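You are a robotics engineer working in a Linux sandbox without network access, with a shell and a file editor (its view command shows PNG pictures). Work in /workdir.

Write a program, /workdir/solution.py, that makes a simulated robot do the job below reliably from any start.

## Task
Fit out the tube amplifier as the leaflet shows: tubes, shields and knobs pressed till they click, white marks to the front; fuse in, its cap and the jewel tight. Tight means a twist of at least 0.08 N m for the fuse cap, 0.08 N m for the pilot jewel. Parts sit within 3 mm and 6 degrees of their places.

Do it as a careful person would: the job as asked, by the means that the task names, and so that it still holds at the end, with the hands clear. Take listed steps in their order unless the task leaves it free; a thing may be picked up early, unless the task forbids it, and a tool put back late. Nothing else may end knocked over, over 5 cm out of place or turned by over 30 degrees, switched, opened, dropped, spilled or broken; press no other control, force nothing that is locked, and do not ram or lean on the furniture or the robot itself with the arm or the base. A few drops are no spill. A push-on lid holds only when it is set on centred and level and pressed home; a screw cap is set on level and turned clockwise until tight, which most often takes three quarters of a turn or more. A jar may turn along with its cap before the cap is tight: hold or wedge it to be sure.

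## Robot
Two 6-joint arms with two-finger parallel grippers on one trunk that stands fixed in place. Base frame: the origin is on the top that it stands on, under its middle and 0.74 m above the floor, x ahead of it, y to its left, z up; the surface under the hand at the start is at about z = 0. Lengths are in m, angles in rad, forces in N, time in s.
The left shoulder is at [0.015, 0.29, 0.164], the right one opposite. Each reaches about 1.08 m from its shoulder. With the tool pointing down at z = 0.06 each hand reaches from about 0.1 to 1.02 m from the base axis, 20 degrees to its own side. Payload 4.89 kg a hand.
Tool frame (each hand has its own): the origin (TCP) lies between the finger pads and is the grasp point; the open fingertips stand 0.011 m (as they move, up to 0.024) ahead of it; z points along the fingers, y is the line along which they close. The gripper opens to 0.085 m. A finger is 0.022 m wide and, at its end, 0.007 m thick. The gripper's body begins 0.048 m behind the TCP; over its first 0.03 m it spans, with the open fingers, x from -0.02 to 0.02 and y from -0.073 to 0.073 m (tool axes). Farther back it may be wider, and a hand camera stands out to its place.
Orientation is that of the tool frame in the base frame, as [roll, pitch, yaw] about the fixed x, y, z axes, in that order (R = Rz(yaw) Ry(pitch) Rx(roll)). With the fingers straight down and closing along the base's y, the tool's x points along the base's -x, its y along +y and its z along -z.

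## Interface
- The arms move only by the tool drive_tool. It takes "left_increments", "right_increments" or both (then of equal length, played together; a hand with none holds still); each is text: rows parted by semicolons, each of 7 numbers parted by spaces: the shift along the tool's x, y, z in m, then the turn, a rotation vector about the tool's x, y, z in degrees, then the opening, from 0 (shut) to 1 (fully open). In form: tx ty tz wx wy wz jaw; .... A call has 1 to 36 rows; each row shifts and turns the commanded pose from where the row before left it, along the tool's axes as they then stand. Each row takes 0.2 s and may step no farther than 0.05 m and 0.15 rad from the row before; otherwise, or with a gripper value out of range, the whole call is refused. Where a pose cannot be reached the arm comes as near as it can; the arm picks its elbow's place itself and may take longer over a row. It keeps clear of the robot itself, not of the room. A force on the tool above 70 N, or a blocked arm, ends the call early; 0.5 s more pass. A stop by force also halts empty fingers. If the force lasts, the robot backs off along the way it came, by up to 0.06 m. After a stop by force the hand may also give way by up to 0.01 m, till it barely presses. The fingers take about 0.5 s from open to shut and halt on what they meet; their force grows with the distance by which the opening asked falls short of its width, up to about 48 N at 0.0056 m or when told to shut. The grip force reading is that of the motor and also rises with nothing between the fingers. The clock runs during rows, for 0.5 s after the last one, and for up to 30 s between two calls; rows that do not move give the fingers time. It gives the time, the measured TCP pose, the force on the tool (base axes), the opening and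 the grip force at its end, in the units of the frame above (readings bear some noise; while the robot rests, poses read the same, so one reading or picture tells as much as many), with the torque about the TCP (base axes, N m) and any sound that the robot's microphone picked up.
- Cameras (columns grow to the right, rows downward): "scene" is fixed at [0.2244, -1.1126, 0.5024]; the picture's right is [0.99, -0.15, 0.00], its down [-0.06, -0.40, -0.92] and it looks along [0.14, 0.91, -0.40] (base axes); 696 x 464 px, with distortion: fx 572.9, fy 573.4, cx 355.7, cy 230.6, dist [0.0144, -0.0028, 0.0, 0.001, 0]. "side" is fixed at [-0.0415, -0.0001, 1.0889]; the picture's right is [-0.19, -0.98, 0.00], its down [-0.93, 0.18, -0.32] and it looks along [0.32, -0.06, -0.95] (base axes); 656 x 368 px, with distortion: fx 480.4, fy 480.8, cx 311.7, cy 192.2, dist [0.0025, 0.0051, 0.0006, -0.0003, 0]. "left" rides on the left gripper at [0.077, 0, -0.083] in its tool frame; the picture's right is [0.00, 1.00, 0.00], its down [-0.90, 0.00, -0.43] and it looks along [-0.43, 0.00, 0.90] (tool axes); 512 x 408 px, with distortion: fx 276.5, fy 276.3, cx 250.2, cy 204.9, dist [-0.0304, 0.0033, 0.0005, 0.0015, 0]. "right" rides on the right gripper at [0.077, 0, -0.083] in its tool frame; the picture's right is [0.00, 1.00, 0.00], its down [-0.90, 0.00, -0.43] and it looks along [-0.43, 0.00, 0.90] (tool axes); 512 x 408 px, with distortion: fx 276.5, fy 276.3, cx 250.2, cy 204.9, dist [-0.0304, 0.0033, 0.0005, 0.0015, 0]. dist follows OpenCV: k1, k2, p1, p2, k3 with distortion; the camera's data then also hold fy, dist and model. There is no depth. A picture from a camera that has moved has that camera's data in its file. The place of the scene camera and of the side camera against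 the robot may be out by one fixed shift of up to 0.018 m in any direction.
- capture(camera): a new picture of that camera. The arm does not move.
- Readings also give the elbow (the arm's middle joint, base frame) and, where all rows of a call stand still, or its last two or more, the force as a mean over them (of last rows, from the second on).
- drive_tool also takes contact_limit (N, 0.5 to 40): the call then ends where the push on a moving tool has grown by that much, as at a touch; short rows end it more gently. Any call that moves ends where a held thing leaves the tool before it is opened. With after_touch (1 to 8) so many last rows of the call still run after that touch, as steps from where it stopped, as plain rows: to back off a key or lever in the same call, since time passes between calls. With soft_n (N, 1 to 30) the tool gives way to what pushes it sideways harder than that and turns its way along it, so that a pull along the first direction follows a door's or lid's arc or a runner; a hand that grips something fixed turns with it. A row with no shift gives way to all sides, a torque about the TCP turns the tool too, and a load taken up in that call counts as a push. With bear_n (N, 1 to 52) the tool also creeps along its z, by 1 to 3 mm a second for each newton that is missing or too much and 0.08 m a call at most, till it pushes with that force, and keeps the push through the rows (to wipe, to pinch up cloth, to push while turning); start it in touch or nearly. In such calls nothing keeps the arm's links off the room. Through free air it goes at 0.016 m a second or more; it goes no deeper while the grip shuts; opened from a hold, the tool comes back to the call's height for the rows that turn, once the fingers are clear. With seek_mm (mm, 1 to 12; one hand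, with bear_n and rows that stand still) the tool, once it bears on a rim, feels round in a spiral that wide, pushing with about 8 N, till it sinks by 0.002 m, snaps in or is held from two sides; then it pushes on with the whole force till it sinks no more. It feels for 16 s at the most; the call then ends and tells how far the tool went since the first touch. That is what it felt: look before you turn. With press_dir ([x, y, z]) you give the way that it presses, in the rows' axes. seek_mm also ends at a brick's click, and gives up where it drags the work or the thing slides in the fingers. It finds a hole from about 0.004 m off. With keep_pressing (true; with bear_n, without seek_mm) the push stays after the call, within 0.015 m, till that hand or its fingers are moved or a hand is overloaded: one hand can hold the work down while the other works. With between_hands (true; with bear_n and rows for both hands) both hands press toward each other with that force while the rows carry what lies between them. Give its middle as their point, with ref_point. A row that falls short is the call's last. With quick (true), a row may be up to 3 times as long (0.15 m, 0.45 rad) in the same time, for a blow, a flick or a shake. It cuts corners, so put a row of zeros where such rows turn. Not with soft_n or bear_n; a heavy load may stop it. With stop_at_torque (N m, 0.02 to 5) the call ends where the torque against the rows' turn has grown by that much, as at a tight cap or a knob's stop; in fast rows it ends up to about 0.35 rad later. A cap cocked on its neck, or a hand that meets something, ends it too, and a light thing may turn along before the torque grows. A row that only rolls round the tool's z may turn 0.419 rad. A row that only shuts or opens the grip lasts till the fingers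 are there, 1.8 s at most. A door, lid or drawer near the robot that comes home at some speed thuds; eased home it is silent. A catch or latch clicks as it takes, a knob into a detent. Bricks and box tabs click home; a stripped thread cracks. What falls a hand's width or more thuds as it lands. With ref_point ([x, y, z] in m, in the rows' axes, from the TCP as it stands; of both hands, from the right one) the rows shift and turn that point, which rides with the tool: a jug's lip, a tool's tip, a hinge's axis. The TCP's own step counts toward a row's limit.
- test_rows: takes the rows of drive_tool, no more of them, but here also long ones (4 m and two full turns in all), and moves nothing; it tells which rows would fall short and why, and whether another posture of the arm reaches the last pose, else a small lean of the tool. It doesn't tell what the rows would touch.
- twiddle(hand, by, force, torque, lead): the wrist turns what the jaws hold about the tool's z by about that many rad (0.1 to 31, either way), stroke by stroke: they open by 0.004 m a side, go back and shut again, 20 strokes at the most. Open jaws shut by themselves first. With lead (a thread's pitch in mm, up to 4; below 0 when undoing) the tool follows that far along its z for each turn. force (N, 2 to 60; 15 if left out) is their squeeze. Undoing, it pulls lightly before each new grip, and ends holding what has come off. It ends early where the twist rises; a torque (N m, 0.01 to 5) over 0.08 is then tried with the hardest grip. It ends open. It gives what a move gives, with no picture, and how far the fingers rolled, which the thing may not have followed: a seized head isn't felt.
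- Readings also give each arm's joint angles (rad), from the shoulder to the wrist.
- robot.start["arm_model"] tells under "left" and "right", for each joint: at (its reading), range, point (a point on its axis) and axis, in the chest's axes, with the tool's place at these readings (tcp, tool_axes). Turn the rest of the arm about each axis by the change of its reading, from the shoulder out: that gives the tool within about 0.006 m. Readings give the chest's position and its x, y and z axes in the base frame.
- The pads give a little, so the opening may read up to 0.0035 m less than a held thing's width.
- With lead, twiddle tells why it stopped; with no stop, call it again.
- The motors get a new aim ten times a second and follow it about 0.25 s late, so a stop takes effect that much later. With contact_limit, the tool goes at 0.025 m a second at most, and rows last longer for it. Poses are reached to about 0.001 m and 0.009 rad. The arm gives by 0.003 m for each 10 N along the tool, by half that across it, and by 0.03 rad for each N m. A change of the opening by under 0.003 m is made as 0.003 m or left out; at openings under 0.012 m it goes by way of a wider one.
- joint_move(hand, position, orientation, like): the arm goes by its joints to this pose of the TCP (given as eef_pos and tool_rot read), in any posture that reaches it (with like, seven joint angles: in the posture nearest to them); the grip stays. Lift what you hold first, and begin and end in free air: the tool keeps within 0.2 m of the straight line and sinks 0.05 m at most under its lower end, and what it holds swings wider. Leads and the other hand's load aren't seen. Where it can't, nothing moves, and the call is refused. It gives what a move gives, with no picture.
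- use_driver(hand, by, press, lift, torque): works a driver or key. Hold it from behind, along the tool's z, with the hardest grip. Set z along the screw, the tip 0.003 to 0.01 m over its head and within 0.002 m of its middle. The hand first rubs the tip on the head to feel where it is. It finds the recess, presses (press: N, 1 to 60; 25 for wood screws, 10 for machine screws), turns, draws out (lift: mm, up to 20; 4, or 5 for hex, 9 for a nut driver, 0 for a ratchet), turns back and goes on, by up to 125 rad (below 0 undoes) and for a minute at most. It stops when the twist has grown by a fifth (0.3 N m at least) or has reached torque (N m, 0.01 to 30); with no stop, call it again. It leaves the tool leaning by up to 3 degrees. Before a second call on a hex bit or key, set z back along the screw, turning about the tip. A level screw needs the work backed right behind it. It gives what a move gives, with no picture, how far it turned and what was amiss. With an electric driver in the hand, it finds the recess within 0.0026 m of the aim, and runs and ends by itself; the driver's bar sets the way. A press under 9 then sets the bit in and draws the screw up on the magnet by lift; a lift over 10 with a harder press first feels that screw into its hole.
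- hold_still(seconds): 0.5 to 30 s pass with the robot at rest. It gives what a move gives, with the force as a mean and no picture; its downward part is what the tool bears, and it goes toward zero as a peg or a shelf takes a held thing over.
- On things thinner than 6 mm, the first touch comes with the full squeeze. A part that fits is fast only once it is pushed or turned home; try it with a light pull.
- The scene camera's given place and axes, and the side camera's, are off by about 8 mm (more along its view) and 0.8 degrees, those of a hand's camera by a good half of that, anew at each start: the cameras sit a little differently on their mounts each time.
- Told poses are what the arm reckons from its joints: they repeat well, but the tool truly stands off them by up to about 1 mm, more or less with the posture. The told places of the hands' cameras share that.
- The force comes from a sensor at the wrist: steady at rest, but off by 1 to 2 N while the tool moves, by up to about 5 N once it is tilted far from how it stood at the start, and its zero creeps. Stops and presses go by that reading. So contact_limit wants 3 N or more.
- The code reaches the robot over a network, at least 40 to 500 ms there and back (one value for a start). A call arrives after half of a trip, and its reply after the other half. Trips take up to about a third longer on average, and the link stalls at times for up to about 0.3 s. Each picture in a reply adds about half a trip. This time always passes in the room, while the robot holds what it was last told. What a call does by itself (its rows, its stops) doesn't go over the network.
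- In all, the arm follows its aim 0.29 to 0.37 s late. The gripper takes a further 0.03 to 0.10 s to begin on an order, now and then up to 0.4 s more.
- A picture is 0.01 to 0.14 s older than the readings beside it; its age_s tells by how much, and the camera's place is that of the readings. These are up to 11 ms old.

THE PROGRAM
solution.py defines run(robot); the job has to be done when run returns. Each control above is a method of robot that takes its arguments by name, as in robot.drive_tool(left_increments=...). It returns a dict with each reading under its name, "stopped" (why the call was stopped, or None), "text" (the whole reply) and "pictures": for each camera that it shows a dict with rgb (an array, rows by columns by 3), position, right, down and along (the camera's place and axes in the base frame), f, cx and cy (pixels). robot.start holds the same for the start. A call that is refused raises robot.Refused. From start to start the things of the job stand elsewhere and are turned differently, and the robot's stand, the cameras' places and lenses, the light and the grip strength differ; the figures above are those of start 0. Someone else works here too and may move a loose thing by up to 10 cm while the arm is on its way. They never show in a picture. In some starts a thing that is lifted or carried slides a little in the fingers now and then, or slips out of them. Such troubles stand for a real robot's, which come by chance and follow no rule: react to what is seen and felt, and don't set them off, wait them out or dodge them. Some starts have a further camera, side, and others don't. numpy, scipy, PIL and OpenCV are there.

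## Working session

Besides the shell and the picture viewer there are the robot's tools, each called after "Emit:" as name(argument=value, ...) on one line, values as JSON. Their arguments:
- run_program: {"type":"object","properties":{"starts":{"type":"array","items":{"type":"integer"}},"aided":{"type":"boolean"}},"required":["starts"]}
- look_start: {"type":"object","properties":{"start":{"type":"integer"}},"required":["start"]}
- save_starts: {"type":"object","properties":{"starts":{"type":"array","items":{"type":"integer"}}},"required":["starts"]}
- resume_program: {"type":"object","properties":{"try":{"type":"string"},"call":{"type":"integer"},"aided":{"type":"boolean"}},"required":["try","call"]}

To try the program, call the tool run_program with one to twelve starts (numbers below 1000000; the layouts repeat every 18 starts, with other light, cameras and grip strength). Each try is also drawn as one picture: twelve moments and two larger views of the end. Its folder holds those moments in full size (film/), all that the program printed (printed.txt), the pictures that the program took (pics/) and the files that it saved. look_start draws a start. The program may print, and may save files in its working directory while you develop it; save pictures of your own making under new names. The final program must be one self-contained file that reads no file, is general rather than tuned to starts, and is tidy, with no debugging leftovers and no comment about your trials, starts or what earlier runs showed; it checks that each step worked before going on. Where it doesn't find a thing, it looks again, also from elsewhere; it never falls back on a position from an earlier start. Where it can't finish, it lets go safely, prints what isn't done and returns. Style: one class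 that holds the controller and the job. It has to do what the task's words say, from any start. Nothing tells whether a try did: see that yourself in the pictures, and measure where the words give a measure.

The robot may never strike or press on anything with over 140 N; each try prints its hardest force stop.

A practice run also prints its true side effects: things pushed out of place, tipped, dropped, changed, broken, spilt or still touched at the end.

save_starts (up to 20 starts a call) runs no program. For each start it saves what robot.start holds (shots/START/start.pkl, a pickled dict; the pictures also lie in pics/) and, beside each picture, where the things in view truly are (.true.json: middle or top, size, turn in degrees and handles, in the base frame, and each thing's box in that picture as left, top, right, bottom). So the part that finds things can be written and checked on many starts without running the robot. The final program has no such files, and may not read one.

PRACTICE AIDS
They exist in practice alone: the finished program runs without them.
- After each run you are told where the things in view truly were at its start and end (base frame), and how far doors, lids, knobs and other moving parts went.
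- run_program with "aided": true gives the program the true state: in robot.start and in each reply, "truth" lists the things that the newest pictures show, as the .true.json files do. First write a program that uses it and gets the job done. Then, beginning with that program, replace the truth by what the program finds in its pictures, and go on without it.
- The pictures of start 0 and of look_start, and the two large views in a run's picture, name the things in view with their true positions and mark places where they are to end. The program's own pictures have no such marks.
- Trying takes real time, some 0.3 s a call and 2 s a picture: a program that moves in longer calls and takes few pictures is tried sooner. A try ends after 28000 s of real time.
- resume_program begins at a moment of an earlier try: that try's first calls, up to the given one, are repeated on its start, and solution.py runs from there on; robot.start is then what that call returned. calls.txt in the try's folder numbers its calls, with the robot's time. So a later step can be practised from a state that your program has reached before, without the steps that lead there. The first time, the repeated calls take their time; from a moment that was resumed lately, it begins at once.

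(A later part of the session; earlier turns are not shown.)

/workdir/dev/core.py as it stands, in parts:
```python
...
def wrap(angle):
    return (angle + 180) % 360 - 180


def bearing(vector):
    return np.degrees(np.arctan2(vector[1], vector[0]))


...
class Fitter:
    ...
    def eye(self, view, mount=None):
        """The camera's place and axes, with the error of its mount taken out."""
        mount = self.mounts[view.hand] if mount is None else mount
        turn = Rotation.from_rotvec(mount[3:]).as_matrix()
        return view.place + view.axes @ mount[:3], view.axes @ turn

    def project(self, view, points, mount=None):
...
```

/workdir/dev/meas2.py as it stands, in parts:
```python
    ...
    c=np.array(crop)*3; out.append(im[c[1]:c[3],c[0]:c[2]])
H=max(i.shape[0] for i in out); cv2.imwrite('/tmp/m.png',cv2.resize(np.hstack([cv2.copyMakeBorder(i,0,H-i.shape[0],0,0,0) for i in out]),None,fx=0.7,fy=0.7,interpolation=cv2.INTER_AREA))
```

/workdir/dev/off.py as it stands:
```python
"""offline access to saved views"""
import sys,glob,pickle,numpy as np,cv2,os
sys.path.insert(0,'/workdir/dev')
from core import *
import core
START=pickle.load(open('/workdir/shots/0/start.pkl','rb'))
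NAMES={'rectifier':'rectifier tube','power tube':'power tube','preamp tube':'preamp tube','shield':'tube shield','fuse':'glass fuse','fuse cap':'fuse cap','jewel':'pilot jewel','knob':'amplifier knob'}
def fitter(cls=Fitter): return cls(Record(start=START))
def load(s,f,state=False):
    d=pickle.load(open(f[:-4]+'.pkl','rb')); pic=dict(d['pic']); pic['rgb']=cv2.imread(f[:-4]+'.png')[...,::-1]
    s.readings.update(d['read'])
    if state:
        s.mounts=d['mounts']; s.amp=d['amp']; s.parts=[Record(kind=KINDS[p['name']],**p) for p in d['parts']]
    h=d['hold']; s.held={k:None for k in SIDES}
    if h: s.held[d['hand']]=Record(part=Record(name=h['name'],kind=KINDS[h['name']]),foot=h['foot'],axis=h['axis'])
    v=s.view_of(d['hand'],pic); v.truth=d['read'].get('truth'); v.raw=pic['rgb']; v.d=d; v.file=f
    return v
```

Emit:
run_program(starts=[36,37,39,42,44,45,46,48,49,51], aided=true)

```text
start 36: the program ran to its end; ended at 95 s after 61 calls; force stops 0; side effects: none; picture: runs/022_start36/film.png
truly, at the start (base frame, m): glass fuse middle [0.245, 0.135, 0.028], turned -90.0 degrees; rectifier tube middle [0.31, 0.205, 0.052], turned -40.0 degrees; power tube middle [0.44, 0.205, 0.06], turned -150.0 degrees; power tube middle [0.375, 0.205, 0.06], turned -65.0 degrees; preamp tube middle [0.44, 0.135, 0.04], turned -90.0 degrees; tube shield middle [0.475, -0.325, 0.04], turned -90.0 degrees; preamp tube middle [0.375, 0.135, 0.04], turned -90.0 degrees; tube shield middle [0.409, -0.325, 0.04], turned -90.0 degrees; preamp tube middle [0.31, 0.135, 0.04], turned -90.0 degrees; tube shield middle [0.354, -0.316, 0.027], turned 53.0 degrees; fuse cap middle [0.415, -0.43, 0.025], turned -93.0 degrees; pilot jewel middle [0.503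, -0.369, 0.023], turned -120.0 degrees; amplifier knob middle [0.275, -0.325, 0.022], turned -55.0 degrees; amplifier knob middle [0.36, -0.4, 0.022], turned -140.0 degrees; amplifier knob middle [0.299, -0.4, 0.022], turned -20.0 degrees; amplifier knob middle [0.238, -0.4, 0.022], turned -110.0 degrees
truly, at the end (base frame, m): glass fuse middle [0.245, 0.135, 0.028], turned -90.0 degrees; rectifier tube middle [0.31, 0.205, 0.052], turned -40.0 degrees; power tube middle [0.44, 0.205, 0.06], turned -150.0 degrees; power tube middle [0.375, 0.205, 0.06], turned -65.0 degrees; preamp tube middle [0.44, 0.135, 0.04], turned -90.0 degrees; tube shield middle [0.475, -0.325, 0.04], turned -90.0 degrees; preamp tube middle [0.375, 0.135, 0.04], turned -90.0 degrees; tube shield middle [0.409, -0.325, 0.04], turned -90.0 degrees; preamp tube middle [0.31, 0.135, 0.04], turned -90.0 degrees; tube shield middle [0.354, -0.316, 0.027], turned 53.0 degrees; fuse cap middle [0.415, -0.43, 0.025], turned -93.0 degrees; pilot jewel middle [0.503, -0.369, 0.023], turned -120.0 degrees; amplifier knob middle [0.275, -0.325, 0.022], turned -55.0 degrees; amplifier knob middle [0.36, -0.4, 0.022], turned -140.0 degrees; amplifier knob middle [0.299, -0.4, 0.022], turned -20.0 degrees; amplifier knob middle [0.238, -0.4, 0.022], turned -110.0 degrees

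start 37: the program ran to its end; ended at 188 s after 102 calls; force stops 0; side effects: none; picture: runs/022_start37/film.png
truly, at the start (base frame, m): rectifier tube middle [0.26, 0.305, 0.052], turned -40.0 degrees; power tube middle [0.39, 0.305, 0.06], turned -150.0 degrees; power tube middle [0.325, 0.305, 0.06], turned -65.0 degrees; preamp tube middle [0.39, 0.235, 0.04], turned -90.0 degrees; tube shield middle [0.422, -0.24, 0.027], turned -42.0 degrees; preamp tube middle [0.325, 0.235, 0.04], turned -90.0 degrees; tube shield middle [0.359, -0.225, 0.04], turned -90.0 degrees; preamp tube middle [0.26, 0.235, 0.04], turned -90.0 degrees; tube shield middle [0.293, -0.225, 0.04], turned -90.0 degrees; fuse cap middle [0.453, -0.371, 0.01], turned 4.0 degrees; pilot jewel middle [0.374, -0.346, 0.023], turned -44.0 degrees; amplifier knob middle [0.224, -0.243, 0.022], turned -95.0 degrees; amplifier knob middle [0.325, -0.291, 0.022], turned -146.0 degrees; amplifier knob middle [0.249, -0.3, 0.022], turned -20.0 degrees; amplifier knob middle [0.188, -0.3, 0.022], turned -110.0 degrees; amplifier leaflet middle [0.585, -0.39, 0.133], turned -90.0 degrees
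truly, at the end (base frame, m): glass fuse middle [0.195, 0.235, 0.028], turned -90.0 degrees; rectifier tube middle [0.26, 0.305, 0.052], turned -40.0 degrees; power tube middle [0.39, 0.305, 0.06], turned -150.0 degrees; power tube middle [0.325, 0.305, 0.06], turned -65.0 degrees; preamp tube middle [0.39, 0.235, 0.04], turned -90.0 degrees; tube shield middle [0.422, -0.24, 0.027], turned -42.0 degrees; preamp tube middle [0.325, 0.235, 0.04], turned -90.0 degrees; tube shield middle [0.359, -0.225, 0.04], turned -90.0 degrees; preamp tube middle [0.26, 0.235, 0.04], turned -90.0 degrees; tube shield middle [0.293, -0.225, 0.04], turned -90.0 degrees; fuse cap middle [0.453, -0.371, 0.01], turned 4.0 degrees; pilot jewel middle [0.374, -0.346, 0.023], turned -44.0 degrees; amplifier knob middle [0.224, -0.243, 0.022], turned -95.0 degrees; amplifier knob middle [0.325, -0.291, 0.022], turned -146.0 degrees; amplifier knob middle [0.249, -0.3, 0.022], turned -20.0 degrees; amplifier knob middle [0.188, -0.3, 0.022], turned -110.0 degrees

start 39: the program ran to its end; ended at 105 s after 65 calls; force stops 0; side effects: none; picture: runs/022_start39/film.png
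truly, at the start (base frame, m): rectifier tube middle [0.26, 0.305, 0.052], turned -40.0 degrees; power tube middle [0.39, 0.305, 0.06], turned -150.0 degrees; power tube middle [0.325, 0.305, 0.06], turned -65.0 degrees; preamp tube middle [0.39, 0.235, 0.04], turned -90.0 degrees; tube shield middle [0.425, -0.225, 0.04], turned -90.0 degrees; preamp tube middle [0.325, 0.235, 0.04], turned -90.0 degrees; tube shield middle [0.359, -0.225, 0.04], turned -90.0 degrees; preamp tube middle [0.26, 0.235, 0.04], turned -90.0 degrees; tube shield middle [0.293, -0.225, 0.04], turned -90.0 degrees; fuse cap middle [0.348, -0.371, 0.01], turned 176.0 degrees; pilot jewel middle [0.444, -0.295, 0.023], turned 40.0 degrees; amplifier knob middle [0.218, -0.241, 0.022], turned 81.0 degrees; amplifier knob middle [0.304, -0.318, 0.022], turned -37.0 degrees; amplifier knob middle [0.249, -0.3, 0.022], turned -20.0 degrees; amplifier knob middle [0.188, -0.3, 0.022], turned -110.0 degrees; amplifier leaflet middle [0.59, -0.365, 0.133], turned -90.0 degrees
truly, at the end (base frame, m): glass fuse middle [0.195, 0.235, 0.028], turned -90.0 degrees; rectifier tube middle [0.26, 0.305, 0.052], turned -40.0 degrees; power tube middle [0.39, 0.305, 0.06], turned -150.0 degrees; power tube middle [0.325, 0.305, 0.06], turned -65.0 degrees; preamp tube middle [0.39, 0.235, 0.04], turned -90.0 degrees; tube shield middle [0.425, -0.225, 0.04], turned -90.0 degrees; preamp tube middle [0.325, 0.235, 0.04], turned -90.0 degrees; tube shield middle [0.359, -0.225, 0.04], turned -90.0 degrees; preamp tube middle [0.26, 0.235, 0.04], turned -90.0 degrees; tube shield middle [0.293, -0.225, 0.04], turned -90.0 degrees; fuse cap middle [0.348, -0.371, 0.01], turned 176.0 degrees; pilot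 jewel middle [0.444, -0.295, 0.023], turned 40.0 degrees; amplifier knob middle [0.218, -0.241, 0.022], turned 81.0 degrees; amplifier knob middle [0.304, -0.318, 0.022], turned -37.0 degrees; amplifier knob middle [0.249, -0.3, 0.022], turned -20.0 degrees; amplifier knob middle [0.188, -0.3, 0.022], turned -110.0 degrees

start 42: the program ran to its end; ended at 172 s after 102 calls; force stops 0; side effects: none; picture: runs/022_start42/film.png
truly, at the start (base frame, m): glass fuse middle [0.195, 0.285, 0.028], turned -90.0 degrees; rectifier tube middle [0.26, 0.355, 0.052], turned -40.0 degrees; power tube middle [0.39, 0.355, 0.06], turned -150.0 degrees; power tube middle [0.325, 0.355, 0.06], turned -65.0 degrees; preamp tube middle [0.39, 0.285, 0.04], turned -90.0 degrees; tube shield middle [0.425, -0.175, 0.04], turned -90.0 degrees; preamp tube middle [0.325, 0.285, 0.04], turned -90.0 degrees; tube shield middle [0.359, -0.175, 0.04], turned -90.0 degrees; preamp tube middle [0.26, 0.285, 0.04], turned -90.0 degrees; tube shield middle [0.312, -0.182, 0.027], turned 0.0 degrees; fuse cap middle [0.352, -0.225, 0.025], turned -91.0 degrees; pilot jewel middle [0.408, -0.334, 0.011], turned 180.0 degrees; amplifier knob middle [0.225, -0.175, 0.022], turned -55.0 degrees; amplifier knob middle [0.31, -0.25, 0.022], turned -140.0 degrees; amplifier knob middle [0.249, -0.25, 0.022], turned -20.0 degrees; amplifier knob middle [0.188, -0.263, 0.022], turned -64.0 degrees
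truly, at the end (base frame, m): glass fuse middle [0.195, 0.285, 0.028], turned -90.0 degrees; rectifier tube middle [0.26, 0.355, 0.052], turned -40.0 degrees; power tube middle [0.39, 0.355, 0.06], turned -150.0 degrees; power tube middle [0.325, 0.355, 0.06], turned -65.0 degrees; preamp tube middle [0.39, 0.285, 0.04], turned -90.0 degrees; tube shield middle [0.425, -0.175, 0.04], turned -90.0 degrees; preamp tube middle [0.325, 0.285, 0.04], turned -90.0 degrees; tube shield middle [0.359, -0.175, 0.04], turned -90.0 degrees; preamp tube middle [0.26, 0.285, 0.04], turned -90.0 degrees; tube shield middle [0.312, -0.182, 0.027], turned 0.0 degrees; fuse cap middle [0.352, -0.225, 0.025], turned -91.0 degrees; pilot jewel middle [0.408, -0.334, 0.011], turned 180.0 degrees; amplifier knob middle [0.225, -0.175, 0.022], turned -55.0 degrees; amplifier knob middle [0.31, -0.25, 0.022], turned -140.0 degrees; amplifier knob middle [0.249, -0.25, 0.022], turned -20.0 degrees; amplifier knob middle [0.188, -0.263, 0.022], turned -64.0 degrees

start 44: the program ran to its end; ended at 155 s after 101 calls; force stops 0; side effects: none; picture: runs/022_start44/film.png
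truly, at the start (base frame, m): rectifier tube middle [0.31, 0.255, 0.052], turned -40.0 degrees; power tube middle [0.44, 0.255, 0.06], turned -150.0 degrees; power tube middle [0.375, 0.255, 0.06], turned -65.0 degrees; preamp tube middle [0.44, 0.185, 0.04], turned -90.0 degrees; tube shield middle [0.475, -0.275, 0.04], turned -90.0 degrees; preamp tube middle [0.375, 0.185, 0.04], turned -90.0 degrees; tube shield middle [0.409, -0.275, 0.04], turned -90.0 degrees; preamp tube middle [0.31, 0.185, 0.04], turned -90.0 degrees; tube shield middle [0.343, -0.275, 0.04], turned -90.0 degrees; fuse cap middle [0.363, -0.395, 0.025], turned 18.0 degrees; pilot jewel middle [0.403, -0.459, 0.01], turned 3.0 degrees; amplifier knob middle [0.267, -0.256, 0.022], turned 29.0 degrees; amplifier knob middle [0.36, -0.35, 0.022], turned -140.0 degrees; amplifier knob middle [0.299, -0.35, 0.022], turned -20.0 degrees; amplifier knob middle [0.236, -0.362, 0.022], turned -38.0 degrees; amplifier leaflet middle [0.644, -0.458, 0.133], turned -90.0 degrees
truly, at the end (base frame, m): glass fuse middle [0.245, 0.185, 0.028], turned -90.0 degrees; rectifier tube middle [0.31, 0.255, 0.052], turned -40.0 degrees; power tube middle [0.44, 0.255, 0.06], turned -150.0 degrees; power tube middle [0.375, 0.255, 0.06], turned -65.0 degrees; preamp tube middle [0.44, 0.185, 0.04], turned -90.0 degrees; tube shield middle [0.475, -0.275, 0.04], turned -90.0 degrees; preamp tube middle [0.375, 0.185, 0.04], turned -90.0 degrees; tube shield middle [0.409, -0.275, 0.04], turned -90.0 degrees; preamp tube middle [0.31, 0.185, 0.04], turned -90.0 degrees; tube shield middle [0.343, -0.275, 0.04], turned -90.0 degrees; fuse cap middle [0.363, -0.395, 0.025], turned 18.0 degrees; pilot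 jewel middle [0.403, -0.459, 0.01], turned 3.0 degrees; amplifier knob middle [0.267, -0.256, 0.022], turned 29.0 degrees; amplifier knob middle [0.36, -0.35, 0.022], turned -140.0 degrees; amplifier knob middle [0.299, -0.35, 0.022], turned -20.0 degrees; amplifier knob middle [0.236, -0.362, 0.022], turned -38.0 degrees

start 45: the program ran to its end; ended at 153 s after 99 calls; force stops 0; side effects: none; picture: runs/022_start45/film.png
truly, at the start (base frame, m): rectifier tube middle [0.26, 0.305, 0.052], turned -40.0 degrees; power tube middle [0.39, 0.305, 0.06], turned -150.0 degrees; power tube middle [0.325, 0.305, 0.06], turned -65.0 degrees; preamp tube middle [0.39, 0.235, 0.04], turned -90.0 degrees; tube shield middle [0.425, -0.225, 0.04], turned -90.0 degrees; preamp tube middle [0.325, 0.235, 0.04], turned -90.0 degrees; tube shield middle [0.359, -0.225, 0.04], turned -90.0 degrees; preamp tube middle [0.26, 0.235, 0.04], turned -90.0 degrees; tube shield middle [0.301, -0.232, 0.027], turned -42.0 degrees; fuse cap middle [0.414, -0.265, 0.025], turned -179.0 degrees; pilot jewel middle [0.377, -0.394, 0.011], turned 31.0 degrees; amplifier knob middle [0.225, -0.225, 0.022], turned -55.0 degrees; amplifier knob middle [0.31, -0.3, 0.022], turned -140.0 degrees; amplifier knob middle [0.249, -0.3, 0.022], turned -20.0 degrees; amplifier knob middle [0.188, -0.3, 0.022], turned -110.0 degrees; amplifier leaflet middle [0.585, -0.39, 0.133], turned -90.0 degrees
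truly, at the end (base frame, m): glass fuse middle [0.195, 0.235, 0.028], turned -90.0 degrees; rectifier tube middle [0.26, 0.305, 0.052], turned -40.0 degrees; power tube middle [0.39, 0.305, 0.06], turned -150.0 degrees; power tube middle [0.325, 0.305, 0.06], turned -65.0 degrees; preamp tube middle [0.39, 0.235, 0.04], turned -90.0 degrees; tube shield middle [0.425, -0.225, 0.04], turned -90.0 degrees; preamp tube middle [0.325, 0.235, 0.04], turned -90.0 degrees; tube shield middle [0.359, -0.225, 0.04], turned -90.0 degrees; preamp tube middle [0.26, 0.235, 0.04], turned -90.0 degrees; tube shield middle [0.301, -0.232, 0.027], turned -42.0 degrees; fuse cap middle [0.414, -0.265, 0.025], turned -179.0 degrees; pilot jewel middle [0.377, -0.394, 0.011], turned 31.0 degrees; amplifier knob middle [0.225, -0.225, 0.022], turned -55.0 degrees; amplifier knob middle [0.31, -0.3, 0.022], turned -140.0 degrees; amplifier knob middle [0.249, -0.3, 0.022], turned -20.0 degrees; amplifier knob middle [0.188, -0.3, 0.022], turned -110.0 degrees

start 46: the program ran to its end; ended at 151 s after 99 calls; force stops 0; side effects: none; picture: runs/022_start46/film.png
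truly, at the start (base frame, m): rectifier tube middle [0.26, 0.355, 0.052], turned -40.0 degrees; power tube middle [0.39, 0.355, 0.06], turned -150.0 degrees; power tube middle [0.325, 0.355, 0.06], turned -65.0 degrees; preamp tube middle [0.39, 0.285, 0.04], turned -90.0 degrees; tube shield middle [0.425, -0.175, 0.04], turned -90.0 degrees; preamp tube middle [0.325, 0.285, 0.04], turned -90.0 degrees; tube shield middle [0.359, -0.175, 0.04], turned -90.0 degrees; preamp tube middle [0.26, 0.285, 0.04], turned -90.0 degrees; tube shield middle [0.293, -0.175, 0.04], turned -90.0 degrees; fuse cap middle [0.422, -0.325, 0.01], turned -4.0 degrees; pilot jewel middle [0.414, -0.228, 0.023], turned -72.0 degrees; amplifier knob middle [0.21, -0.166, 0.022], turned 94.0 degrees; amplifier knob middle [0.326, -0.241, 0.022], turned 68.0 degrees; amplifier knob middle [0.249, -0.25, 0.022], turned -20.0 degrees; amplifier knob middle [0.188, -0.25, 0.022], turned -110.0 degrees; amplifier leaflet middle [0.585, -0.34, 0.133], turned -90.0 degrees
truly, at the end (base frame, m): glass fuse middle [0.195, 0.285, 0.028], turned -90.0 degrees; rectifier tube middle [0.26, 0.355, 0.052], turned -40.0 degrees; power tube middle [0.39, 0.355, 0.06], turned -150.0 degrees; power tube middle [0.325, 0.355, 0.06], turned -65.0 degrees; preamp tube middle [0.39, 0.285, 0.04], turned -90.0 degrees; tube shield middle [0.425, -0.175, 0.04], turned -90.0 degrees; preamp tube middle [0.325, 0.285, 0.04], turned -90.0 degrees; tube shield middle [0.359, -0.175, 0.04], turned -90.0 degrees; preamp tube middle [0.26, 0.285, 0.04], turned -90.0 degrees; tube shield middle [0.293, -0.175, 0.04], turned -90.0 degrees; fuse cap middle [0.422, -0.325, 0.01], turned -4.0 degrees; pilot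 jewel middle [0.414, -0.228, 0.023], turned -72.0 degrees; amplifier knob middle [0.21, -0.166, 0.022], turned 94.0 degrees; amplifier knob middle [0.326, -0.241, 0.022], turned 68.0 degrees; amplifier knob middle [0.249, -0.25, 0.022], turned -20.0 degrees; amplifier knob middle [0.188, -0.25, 0.022], turned -110.0 degrees

start 48: the program ran to its end; ended at 187 s after 106 calls; force stops 0; side effects: none; picture: runs/022_start48/film.png
truly, at the start (base frame, m): glass fuse middle [0.245, 0.335, 0.028], turned -90.0 degrees; rectifier tube middle [0.31, 0.405, 0.052], turned -40.0 degrees; power tube middle [0.44, 0.405, 0.06], turned -150.0 degrees; power tube middle [0.375, 0.405, 0.06], turned -65.0 degrees; preamp tube middle [0.44, 0.335, 0.04], turned -90.0 degrees; tube shield middle [0.492, -0.144, 0.027], turned 73.0 degrees; preamp tube middle [0.375, 0.335, 0.04], turned -90.0 degrees; tube shield middle [0.409, -0.125, 0.04], turned -90.0 degrees; preamp tube middle [0.31, 0.335, 0.04], turned -90.0 degrees; tube shield middle [0.343, -0.125, 0.04], turned -90.0 degrees; fuse cap middle [0.512, -0.233, 0.025], turned 124.0 degrees; pilot jewel middle [0.44, -0.306, 0.01], turned 168.0 degrees; amplifier knob middle [0.275, -0.125, 0.022], turned -55.0 degrees; amplifier knob middle [0.374, -0.191, 0.022], turned -111.0 degrees; amplifier knob middle [0.299, -0.2, 0.022], turned -20.0 degrees; amplifier knob middle [0.238, -0.2, 0.022], turned -110.0 degrees
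truly, at the end (base frame, m): glass fuse middle [0.245, 0.335, 0.028], turned -90.0 degrees; rectifier tube middle [0.31, 0.405, 0.052], turned -40.0 degrees; power tube middle [0.44, 0.405, 0.06], turned -150.0 degrees; power tube middle [0.375, 0.405, 0.06], turned -65.0 degrees; preamp tube middle [0.44, 0.335, 0.04], turned -90.0 degrees; tube shield middle [0.492, -0.144, 0.027], turned 73.0 degrees; preamp tube middle [0.375, 0.335, 0.04], turned -90.0 degrees; tube shield middle [0.409, -0.125, 0.04], turned -90.0 degrees; preamp tube middle [0.31, 0.335, 0.04], turned -90.0 degrees; tube shield middle [0.343, -0.125, 0.04], turned -90.0 degrees; fuse cap middle [0.512, -0.233, 0.025], turned 124.0 degrees; pilot jewel middle [0.44, -0.306, 0.01], turned 168.0 degrees; amplifier knob middle [0.275, -0.125, 0.022], turned -55.0 degrees; amplifier knob middle [0.374, -0.191, 0.022], turned -111.0 degrees; amplifier knob middle [0.299, -0.2, 0.022], turned -20.0 degrees; amplifier knob middle [0.238, -0.2, 0.022], turned -110.0 degrees

start 49: the program ran to its end; ended at 173 s after 120 calls; force stops 0; side effects: none; picture: runs/022_start49/film.png
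truly, at the start (base frame, m): rectifier tube middle [0.26, 0.205, 0.052], turned -40.0 degrees; power tube middle [0.39, 0.205, 0.06], turned -150.0 degrees; power tube middle [0.325, 0.205, 0.06], turned -65.0 degrees; preamp tube middle [0.39, 0.135, 0.04], turned -90.0 degrees; tube shield middle [0.425, -0.325, 0.04], turned -90.0 degrees; preamp tube middle [0.325, 0.135, 0.04], turned -90.0 degrees; tube shield middle [0.37, -0.342, 0.027], turned -66.0 degrees; preamp tube middle [0.26, 0.135, 0.04], turned -90.0 degrees; tube shield middle [0.293, -0.325, 0.04], turned -90.0 degrees; fuse cap middle [0.332, -0.479, 0.01], turned 174.0 degrees; pilot jewel middle [0.465, -0.384, 0.023], turned 93.0 degrees; amplifier knob middle [0.244, -0.339, 0.022], turned -59.0 degrees; amplifier knob middle [0.31, -0.4, 0.022], turned -140.0 degrees; amplifier knob middle [0.249, -0.4, 0.022], turned -20.0 degrees; amplifier knob middle [0.188, -0.4, 0.022], turned -110.0 degrees; amplifier leaflet middle [0.585, -0.49, 0.133], turned -90.0 degrees
truly, at the end (base frame, m): glass fuse middle [0.195, 0.135, 0.028], turned -90.0 degrees; rectifier tube middle [0.26, 0.205, 0.052], turned -40.0 degrees; power tube middle [0.39, 0.205, 0.06], turned -150.0 degrees; power tube middle [0.325, 0.205, 0.06], turned -65.0 degrees; preamp tube middle [0.39, 0.135, 0.04], turned -90.0 degrees; tube shield middle [0.425, -0.325, 0.04], turned -90.0 degrees; preamp tube middle [0.325, 0.135, 0.04], turned -90.0 degrees; tube shield middle [0.37, -0.342, 0.027], turned -66.0 degrees; preamp tube middle [0.26, 0.135, 0.04], turned -90.0 degrees; tube shield middle [0.293, -0.325, 0.04], turned -90.0 degrees; fuse cap middle [0.332, -0.479, 0.01], turned 174.0 degrees; pilot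 jewel middle [0.465, -0.384, 0.023], turned 93.0 degrees; amplifier knob middle [0.244, -0.339, 0.022], turned -59.0 degrees; amplifier knob middle [0.31, -0.4, 0.022], turned -140.0 degrees; amplifier knob middle [0.249, -0.4, 0.022], turned -20.0 degrees; amplifier knob middle [0.188, -0.4, 0.022], turned -110.0 degrees

start 51: the program ran to its end; ended at 177 s after 110 calls; force stops 0; side effects: none; picture: runs/022_start51/film.png
truly, at the start (base frame, m): rectifier tube middle [0.31, 0.405, 0.052], turned -40.0 degrees; power tube middle [0.44, 0.405, 0.06], turned -150.0 degrees; power tube middle [0.375, 0.405, 0.06], turned -65.0 degrees; preamp tube middle [0.44, 0.335, 0.04], turned -90.0 degrees; tube shield middle [0.475, -0.125, 0.04], turned -90.0 degrees; preamp tube middle [0.375, 0.335, 0.04], turned -90.0 degrees; tube shield middle [0.412, -0.138, 0.027], turned -86.0 degrees; preamp tube middle [0.31, 0.335, 0.04], turned -90.0 degrees; tube shield middle [0.329, -0.136, 0.027], turned 89.0 degrees; fuse cap middle [0.437, -0.228, 0.025], turned -67.0 degrees; pilot jewel middle [0.388, -0.296, 0.01], turned 80.0 degrees; amplifier knob middle [0.275, -0.125, 0.022], turned -55.0 degrees; amplifier knob middle [0.36, -0.2, 0.022], turned -140.0 degrees; amplifier knob middle [0.299, -0.2, 0.022], turned -20.0 degrees; amplifier knob middle [0.238, -0.2, 0.022], turned -110.0 degrees; tour t-shirt middle [0.364, 0.586, 0.035], its own corners (two of the hem, then the upper outer ends) [[0.388, 0.526, 0.001], [0.341, 0.577, 0.001], [0.375, 0.692, 0.001], [0.403, 0.611, 0.001]], the middle of its top edge [0.386, 0.602, 0.077], 17% lying open
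truly, at the end (base frame, m): glass fuse middle [0.245, 0.335, 0.028], turned -90.0 degrees; rectifier tube middle [0.31, 0.405, 0.052], turned -40.0 degrees; power tube middle [0.44, 0.405, 0.06], turned -150.0 degrees; power tube middle [0.375, 0.405, 0.06], turned -65.0 degrees; preamp tube middle [0.44, 0.335, 0.04], turned -90.0 degrees; tube shield middle [0.475, -0.125, 0.04], turned -90.0 degrees; preamp tube middle [0.375, 0.335, 0.04], turned -90.0 degrees; tube shield middle [0.412, -0.138, 0.027], turned -86.0 degrees; preamp tube middle [0.31, 0.335, 0.04], turned -90.0 degrees; tube shield middle [0.329, -0.136, 0.027], turned 89.0 degrees; fuse cap middle [0.437, -0.228, 0.025], turned -67.0 degrees; pilot jewel middle [0.388, -0.296, 0.01], turned 80.0 degrees; amplifier knob middle [0.275, -0.125, 0.022], turned -55.0 degrees; amplifier knob middle [0.36, -0.2, 0.022], turned -140.0 degrees; amplifier knob middle [0.299, -0.2, 0.022], turned -20.0 degrees; amplifier knob middle [0.238, -0.2, 0.022], turned -110.0 degrees
```

```bash
cd /workdir; grep -v "True" runs/022*/log.txt | sed 's/runs.022_//; s/.log.txt//' | cut -c1-120
```

```text
start36:right 28.3 [-0.25  0.5 ] -0.26 [-2.9 -4.8  0.5] [ 0.04 -0.18  0.29]
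start36:end 94.4
start37:left 25.5 [ 1.38 -0.58] 0.37 [ 2.2  3.1 -1.4] [ 0.16  0.21 -0.06]
start37:right 110.1 [-0.14  0.45] 0.04 [0.1 3.  0.2] [ 0.05 -0.07  0.14]
start37:  none for fusecapL
start37:end 187.9
start39:right 33.4 [ 1.45 -0.12] 0.33 [1.  1.3 4.1] [ 0.07 -0.17 -0.94]
start39:end 104.8
start42:left 25.9 [-1.26  1.14] -0.15 [ 0.9  1.5 -9.8] [ 0.33 -0.15 -0.14]
start42:right 99.7 [-0.13  0.58] 0.04 [ 4.5 -2.7  0.1] [ 0.37  0.17 -0.17]
start42:end 171.3
start44:left 22.1 [1.16 1.09] 0.24 [ 2.9  0.4 10.9] [ 0.26 -0.31 -0.1 ]
start44:right 89.0 [ 0.09 -0.2 ] 0.37 [-1.5  2.6  8.5] [ 0.21  0.24 -0.37]
start44:end 154.7
start45:left 21.8 [-0.43 -1.38] 0.26 [-0.4  5.4 10.8] [-0.05  0.3   0.06]
start45:right 80.7 [ 0.5  -0.01] 0.12 [3.  0.5 1.1] [ 0.28 -0.07 -0.17]
start45:end 153.1
start46:left 22.3 [1.61 0.32] 0.12 [3.1 2.6 7.3] [0.16 0.21 0.16]
start46:right 93.7 [ 0.07 -0.34] 0.04 [ 3.   4.  12.5] [ 0.32 -0.14 -0.1 ]
start46:end 150.4
start48:left 26.8 [-1.39  1.12] 0.09 [-0.5  0.8  1.6] [ 0.01  0.65 -0.03]
start48:right 104.9 [-0.52 -0.5 ] -0.15 [ 1.5  5.3 -0.5] [-0.05  0.1   0.3 ]
start48:end 186.3
start49:left 21.1 [1.02 0.95] 0.29 [-0.7  4.  -1.8] [ 0.1  -0.1  -0.23]
start49:right 87.0 [-0.49  0.81] 0.22 [ 2.7 -0.4  5.4] [ 0.56 -0.17 -0.2 ]
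start49:end 173.2
start51:left 25.7 [1.4  1.04] 0.15 [ 0.7  1.2 -7.7] [-0.48 -0.16 -0.21]
start51:right 84.5 [-0.18  0.64] 0.23 [ 3.1  1.2 -1.6] [ 0.46  0.37 -0.21]
start51:end 176.8
```

```bash
cd /workdir/dev; cat > crops.py <<'E'
from off import *
def near_truth(s,v,name):
    ts=[t for t in v.truth if t['name']==NAMES[name]]
    if not ts: return None
    return min(ts,key=lambda t:np.linalg.norm(s.project(v,np.array(t['centre']))-v.middle))
TAGS={k.replace(' ',''):k for k in NAMES}
def tagname(f):
    t=os.path.basename(f)[5:-4]; return TAGS[t.rstrip('L')]
def crop(im,c,r,z):
    M=np.array([[-1/z,0,c[0]+r],[0,-1/z,c[1]+r]]); return cv2.warpAffine(im,M,(int(2*r*z),)*2,flags=cv2.INTER_CUBIC|cv2.WARP_INVERSE_MAP)
def sheet(ims,cols,out='/tmp/m.png'):
    while len(ims)%cols: ims.append(ims[0]*0)
    cv2.imwrite(out,np.vstack([np.hstack(ims[i:i+cols]) for i in range(0,len(ims),cols)]))
if __name__=='__main__':
    r=int(sys.argv[1]); z=float(sys.argv[2]); cols=int(sys.argv[3]); ims=[]; s=fitter()
    for f in sys.argv[4:]:
        v=load(s,f,True); t=near_truth(s,v,tagname(f)); c=v.middle if t is None else s.project(v,np.array(t['centre']))
        im=crop((255*(v.raw[...,::-1]/255)**0.7).astype(np.uint8),c,r,z); d=s.eye(v)[0]-(t['centre'] if t else 0)
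        cv2.putText(im,'%s %s y%d T%d'%(f.split('start')[1][:2],os.path.basename(f)[1:4],wrap(t['yaw']-bearing(d)),t['tilt']) if t else '-',(2,11),0,0.4,(0,255,255)); ims.append(im)
    sheet(ims,cols)
E
python crops.py 32 2.6 9 ../runs/022*/v*fusecapL.png ../runs/022*/v*jewelL.png ../runs/022_start4[25]/v*jewel.png ../runs/022_start{36,44,49}/v*{jewel,fusecap}.png ../runs/022_start{36,51}/v*knob.png
```

```text
Traceback (most recent call last):
  File "/workdir/dev/crops.py", line 17, in <module>
    v=load(s,f,True); t=near_truth(s,v,tagname(f)); c=v.middle if t is None else s.project(v,np.array(t['centre']))
  File "/workdir/dev/off.py", line 10, in load
    d=pickle.load(open(f[:-4]+'.pkl','rb')); pic=dict(d['pic']); pic['rgb']=cv2.imread(f[:-4]+'.png')[...,::-1]
                  ~~~~^^^^^^^^^^^^^^^^^^^^
FileNotFoundError: [Errno 2] No such file or directory: '../runs/022_start44/v*jewel.pkl'
```

View /tmp/m.png

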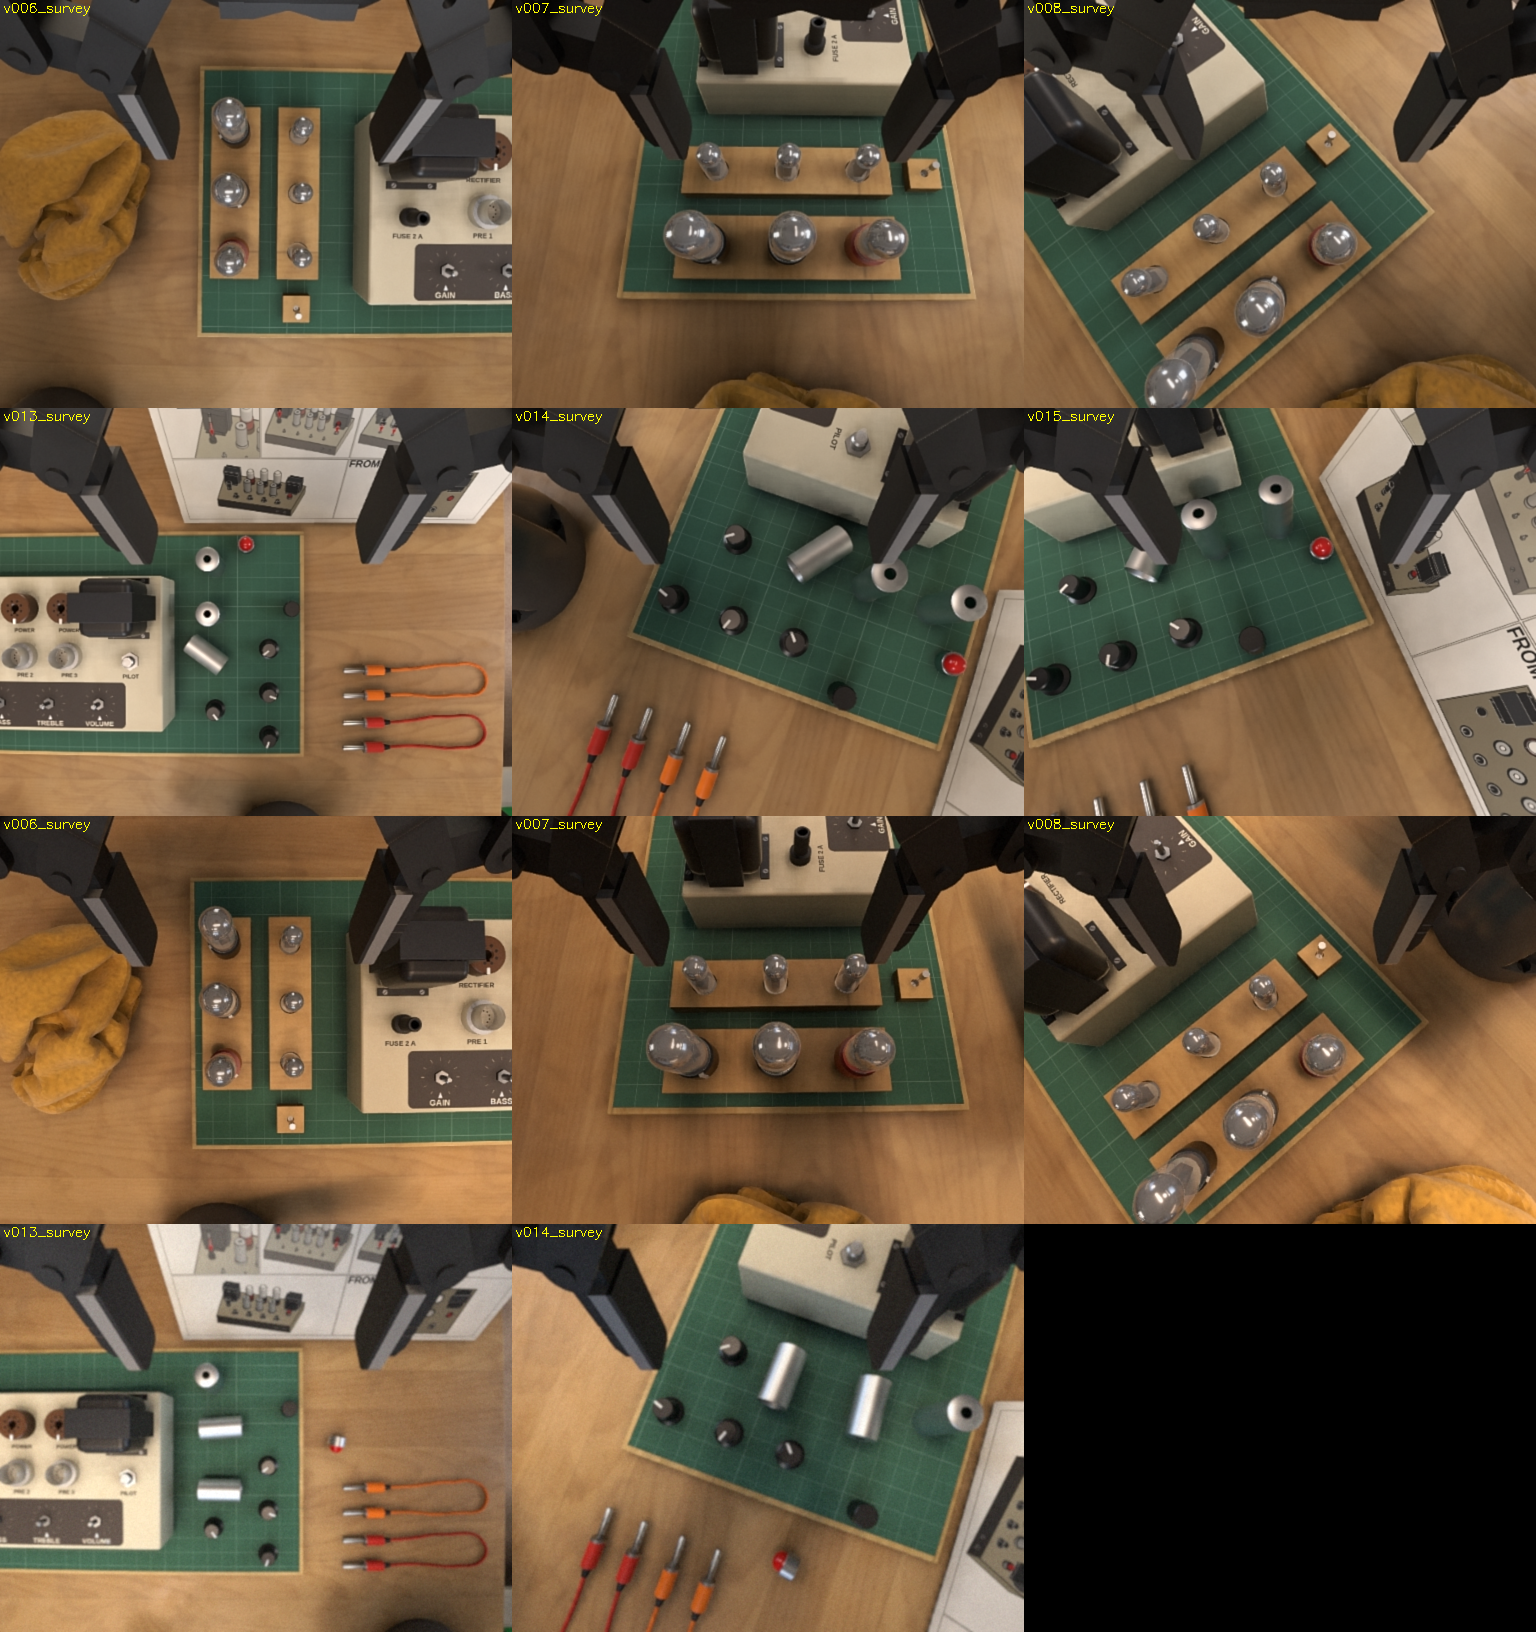

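```bash
cd /workdir/dev; rm /tmp/m.png; sed -i 's/for f in sys.argv\[4:\]:/for f in filter(os.path.exists,sys.argv[4:]):/' crops.py
python crops.py 32 2.6 9 ../runs/022*/v*fusecapL.png ../runs/022*/v*jewelL.png ../runs/022_start4[25]/v*jewel.png ../runs/022_start{36,44,49}/v*{jewel,fusecap}.png ../runs/022_start{36,51}/v*knob.png
```

```text
(no output)
```

View /tmp/m.png

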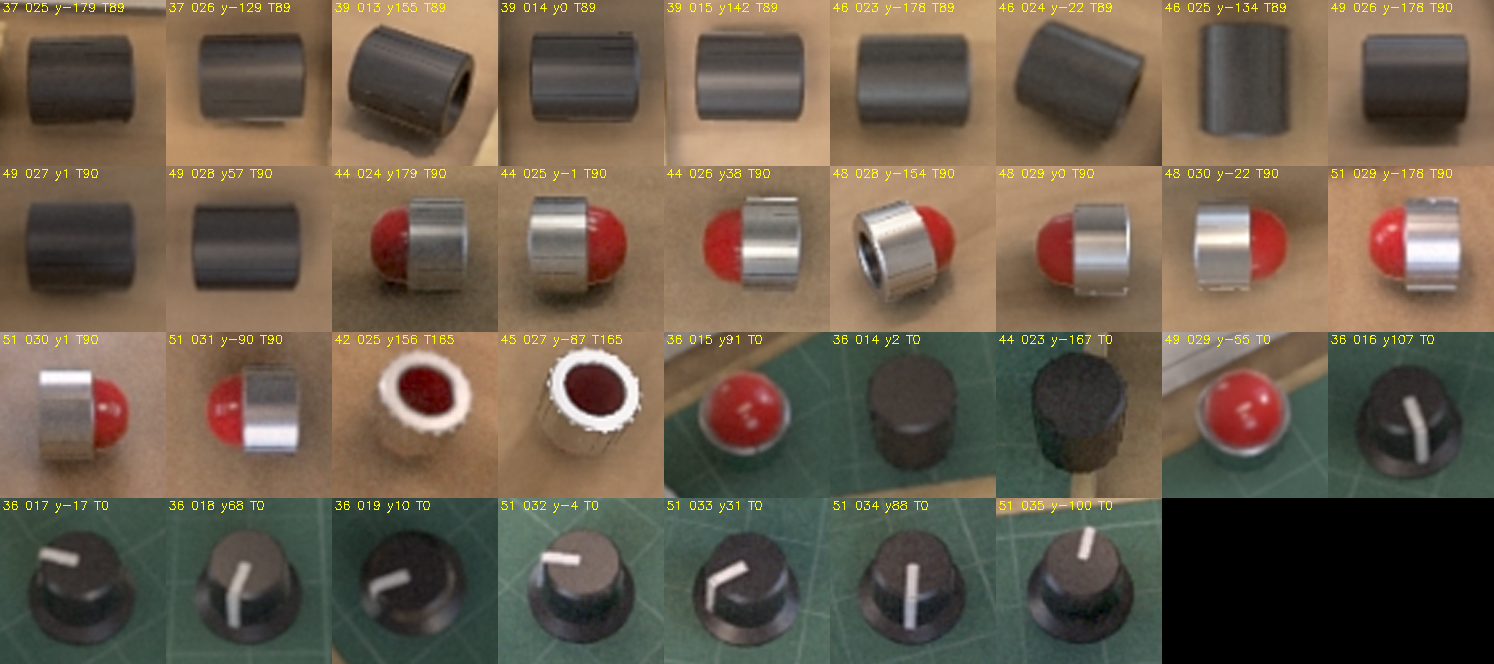

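```bash
cd /workdir/dev; rm /tmp/m.png; python crops.py 62 1.35 9 ../runs/022*/v*shieldL.png ../runs/022_start{39,44}/v*shield.png  ../runs/022_start{37,42,51}/v*{rectifier,powertube,fuse}.png ../runs/022_start{37,42}/v*preamptube.png
```

```text
(no output)
```

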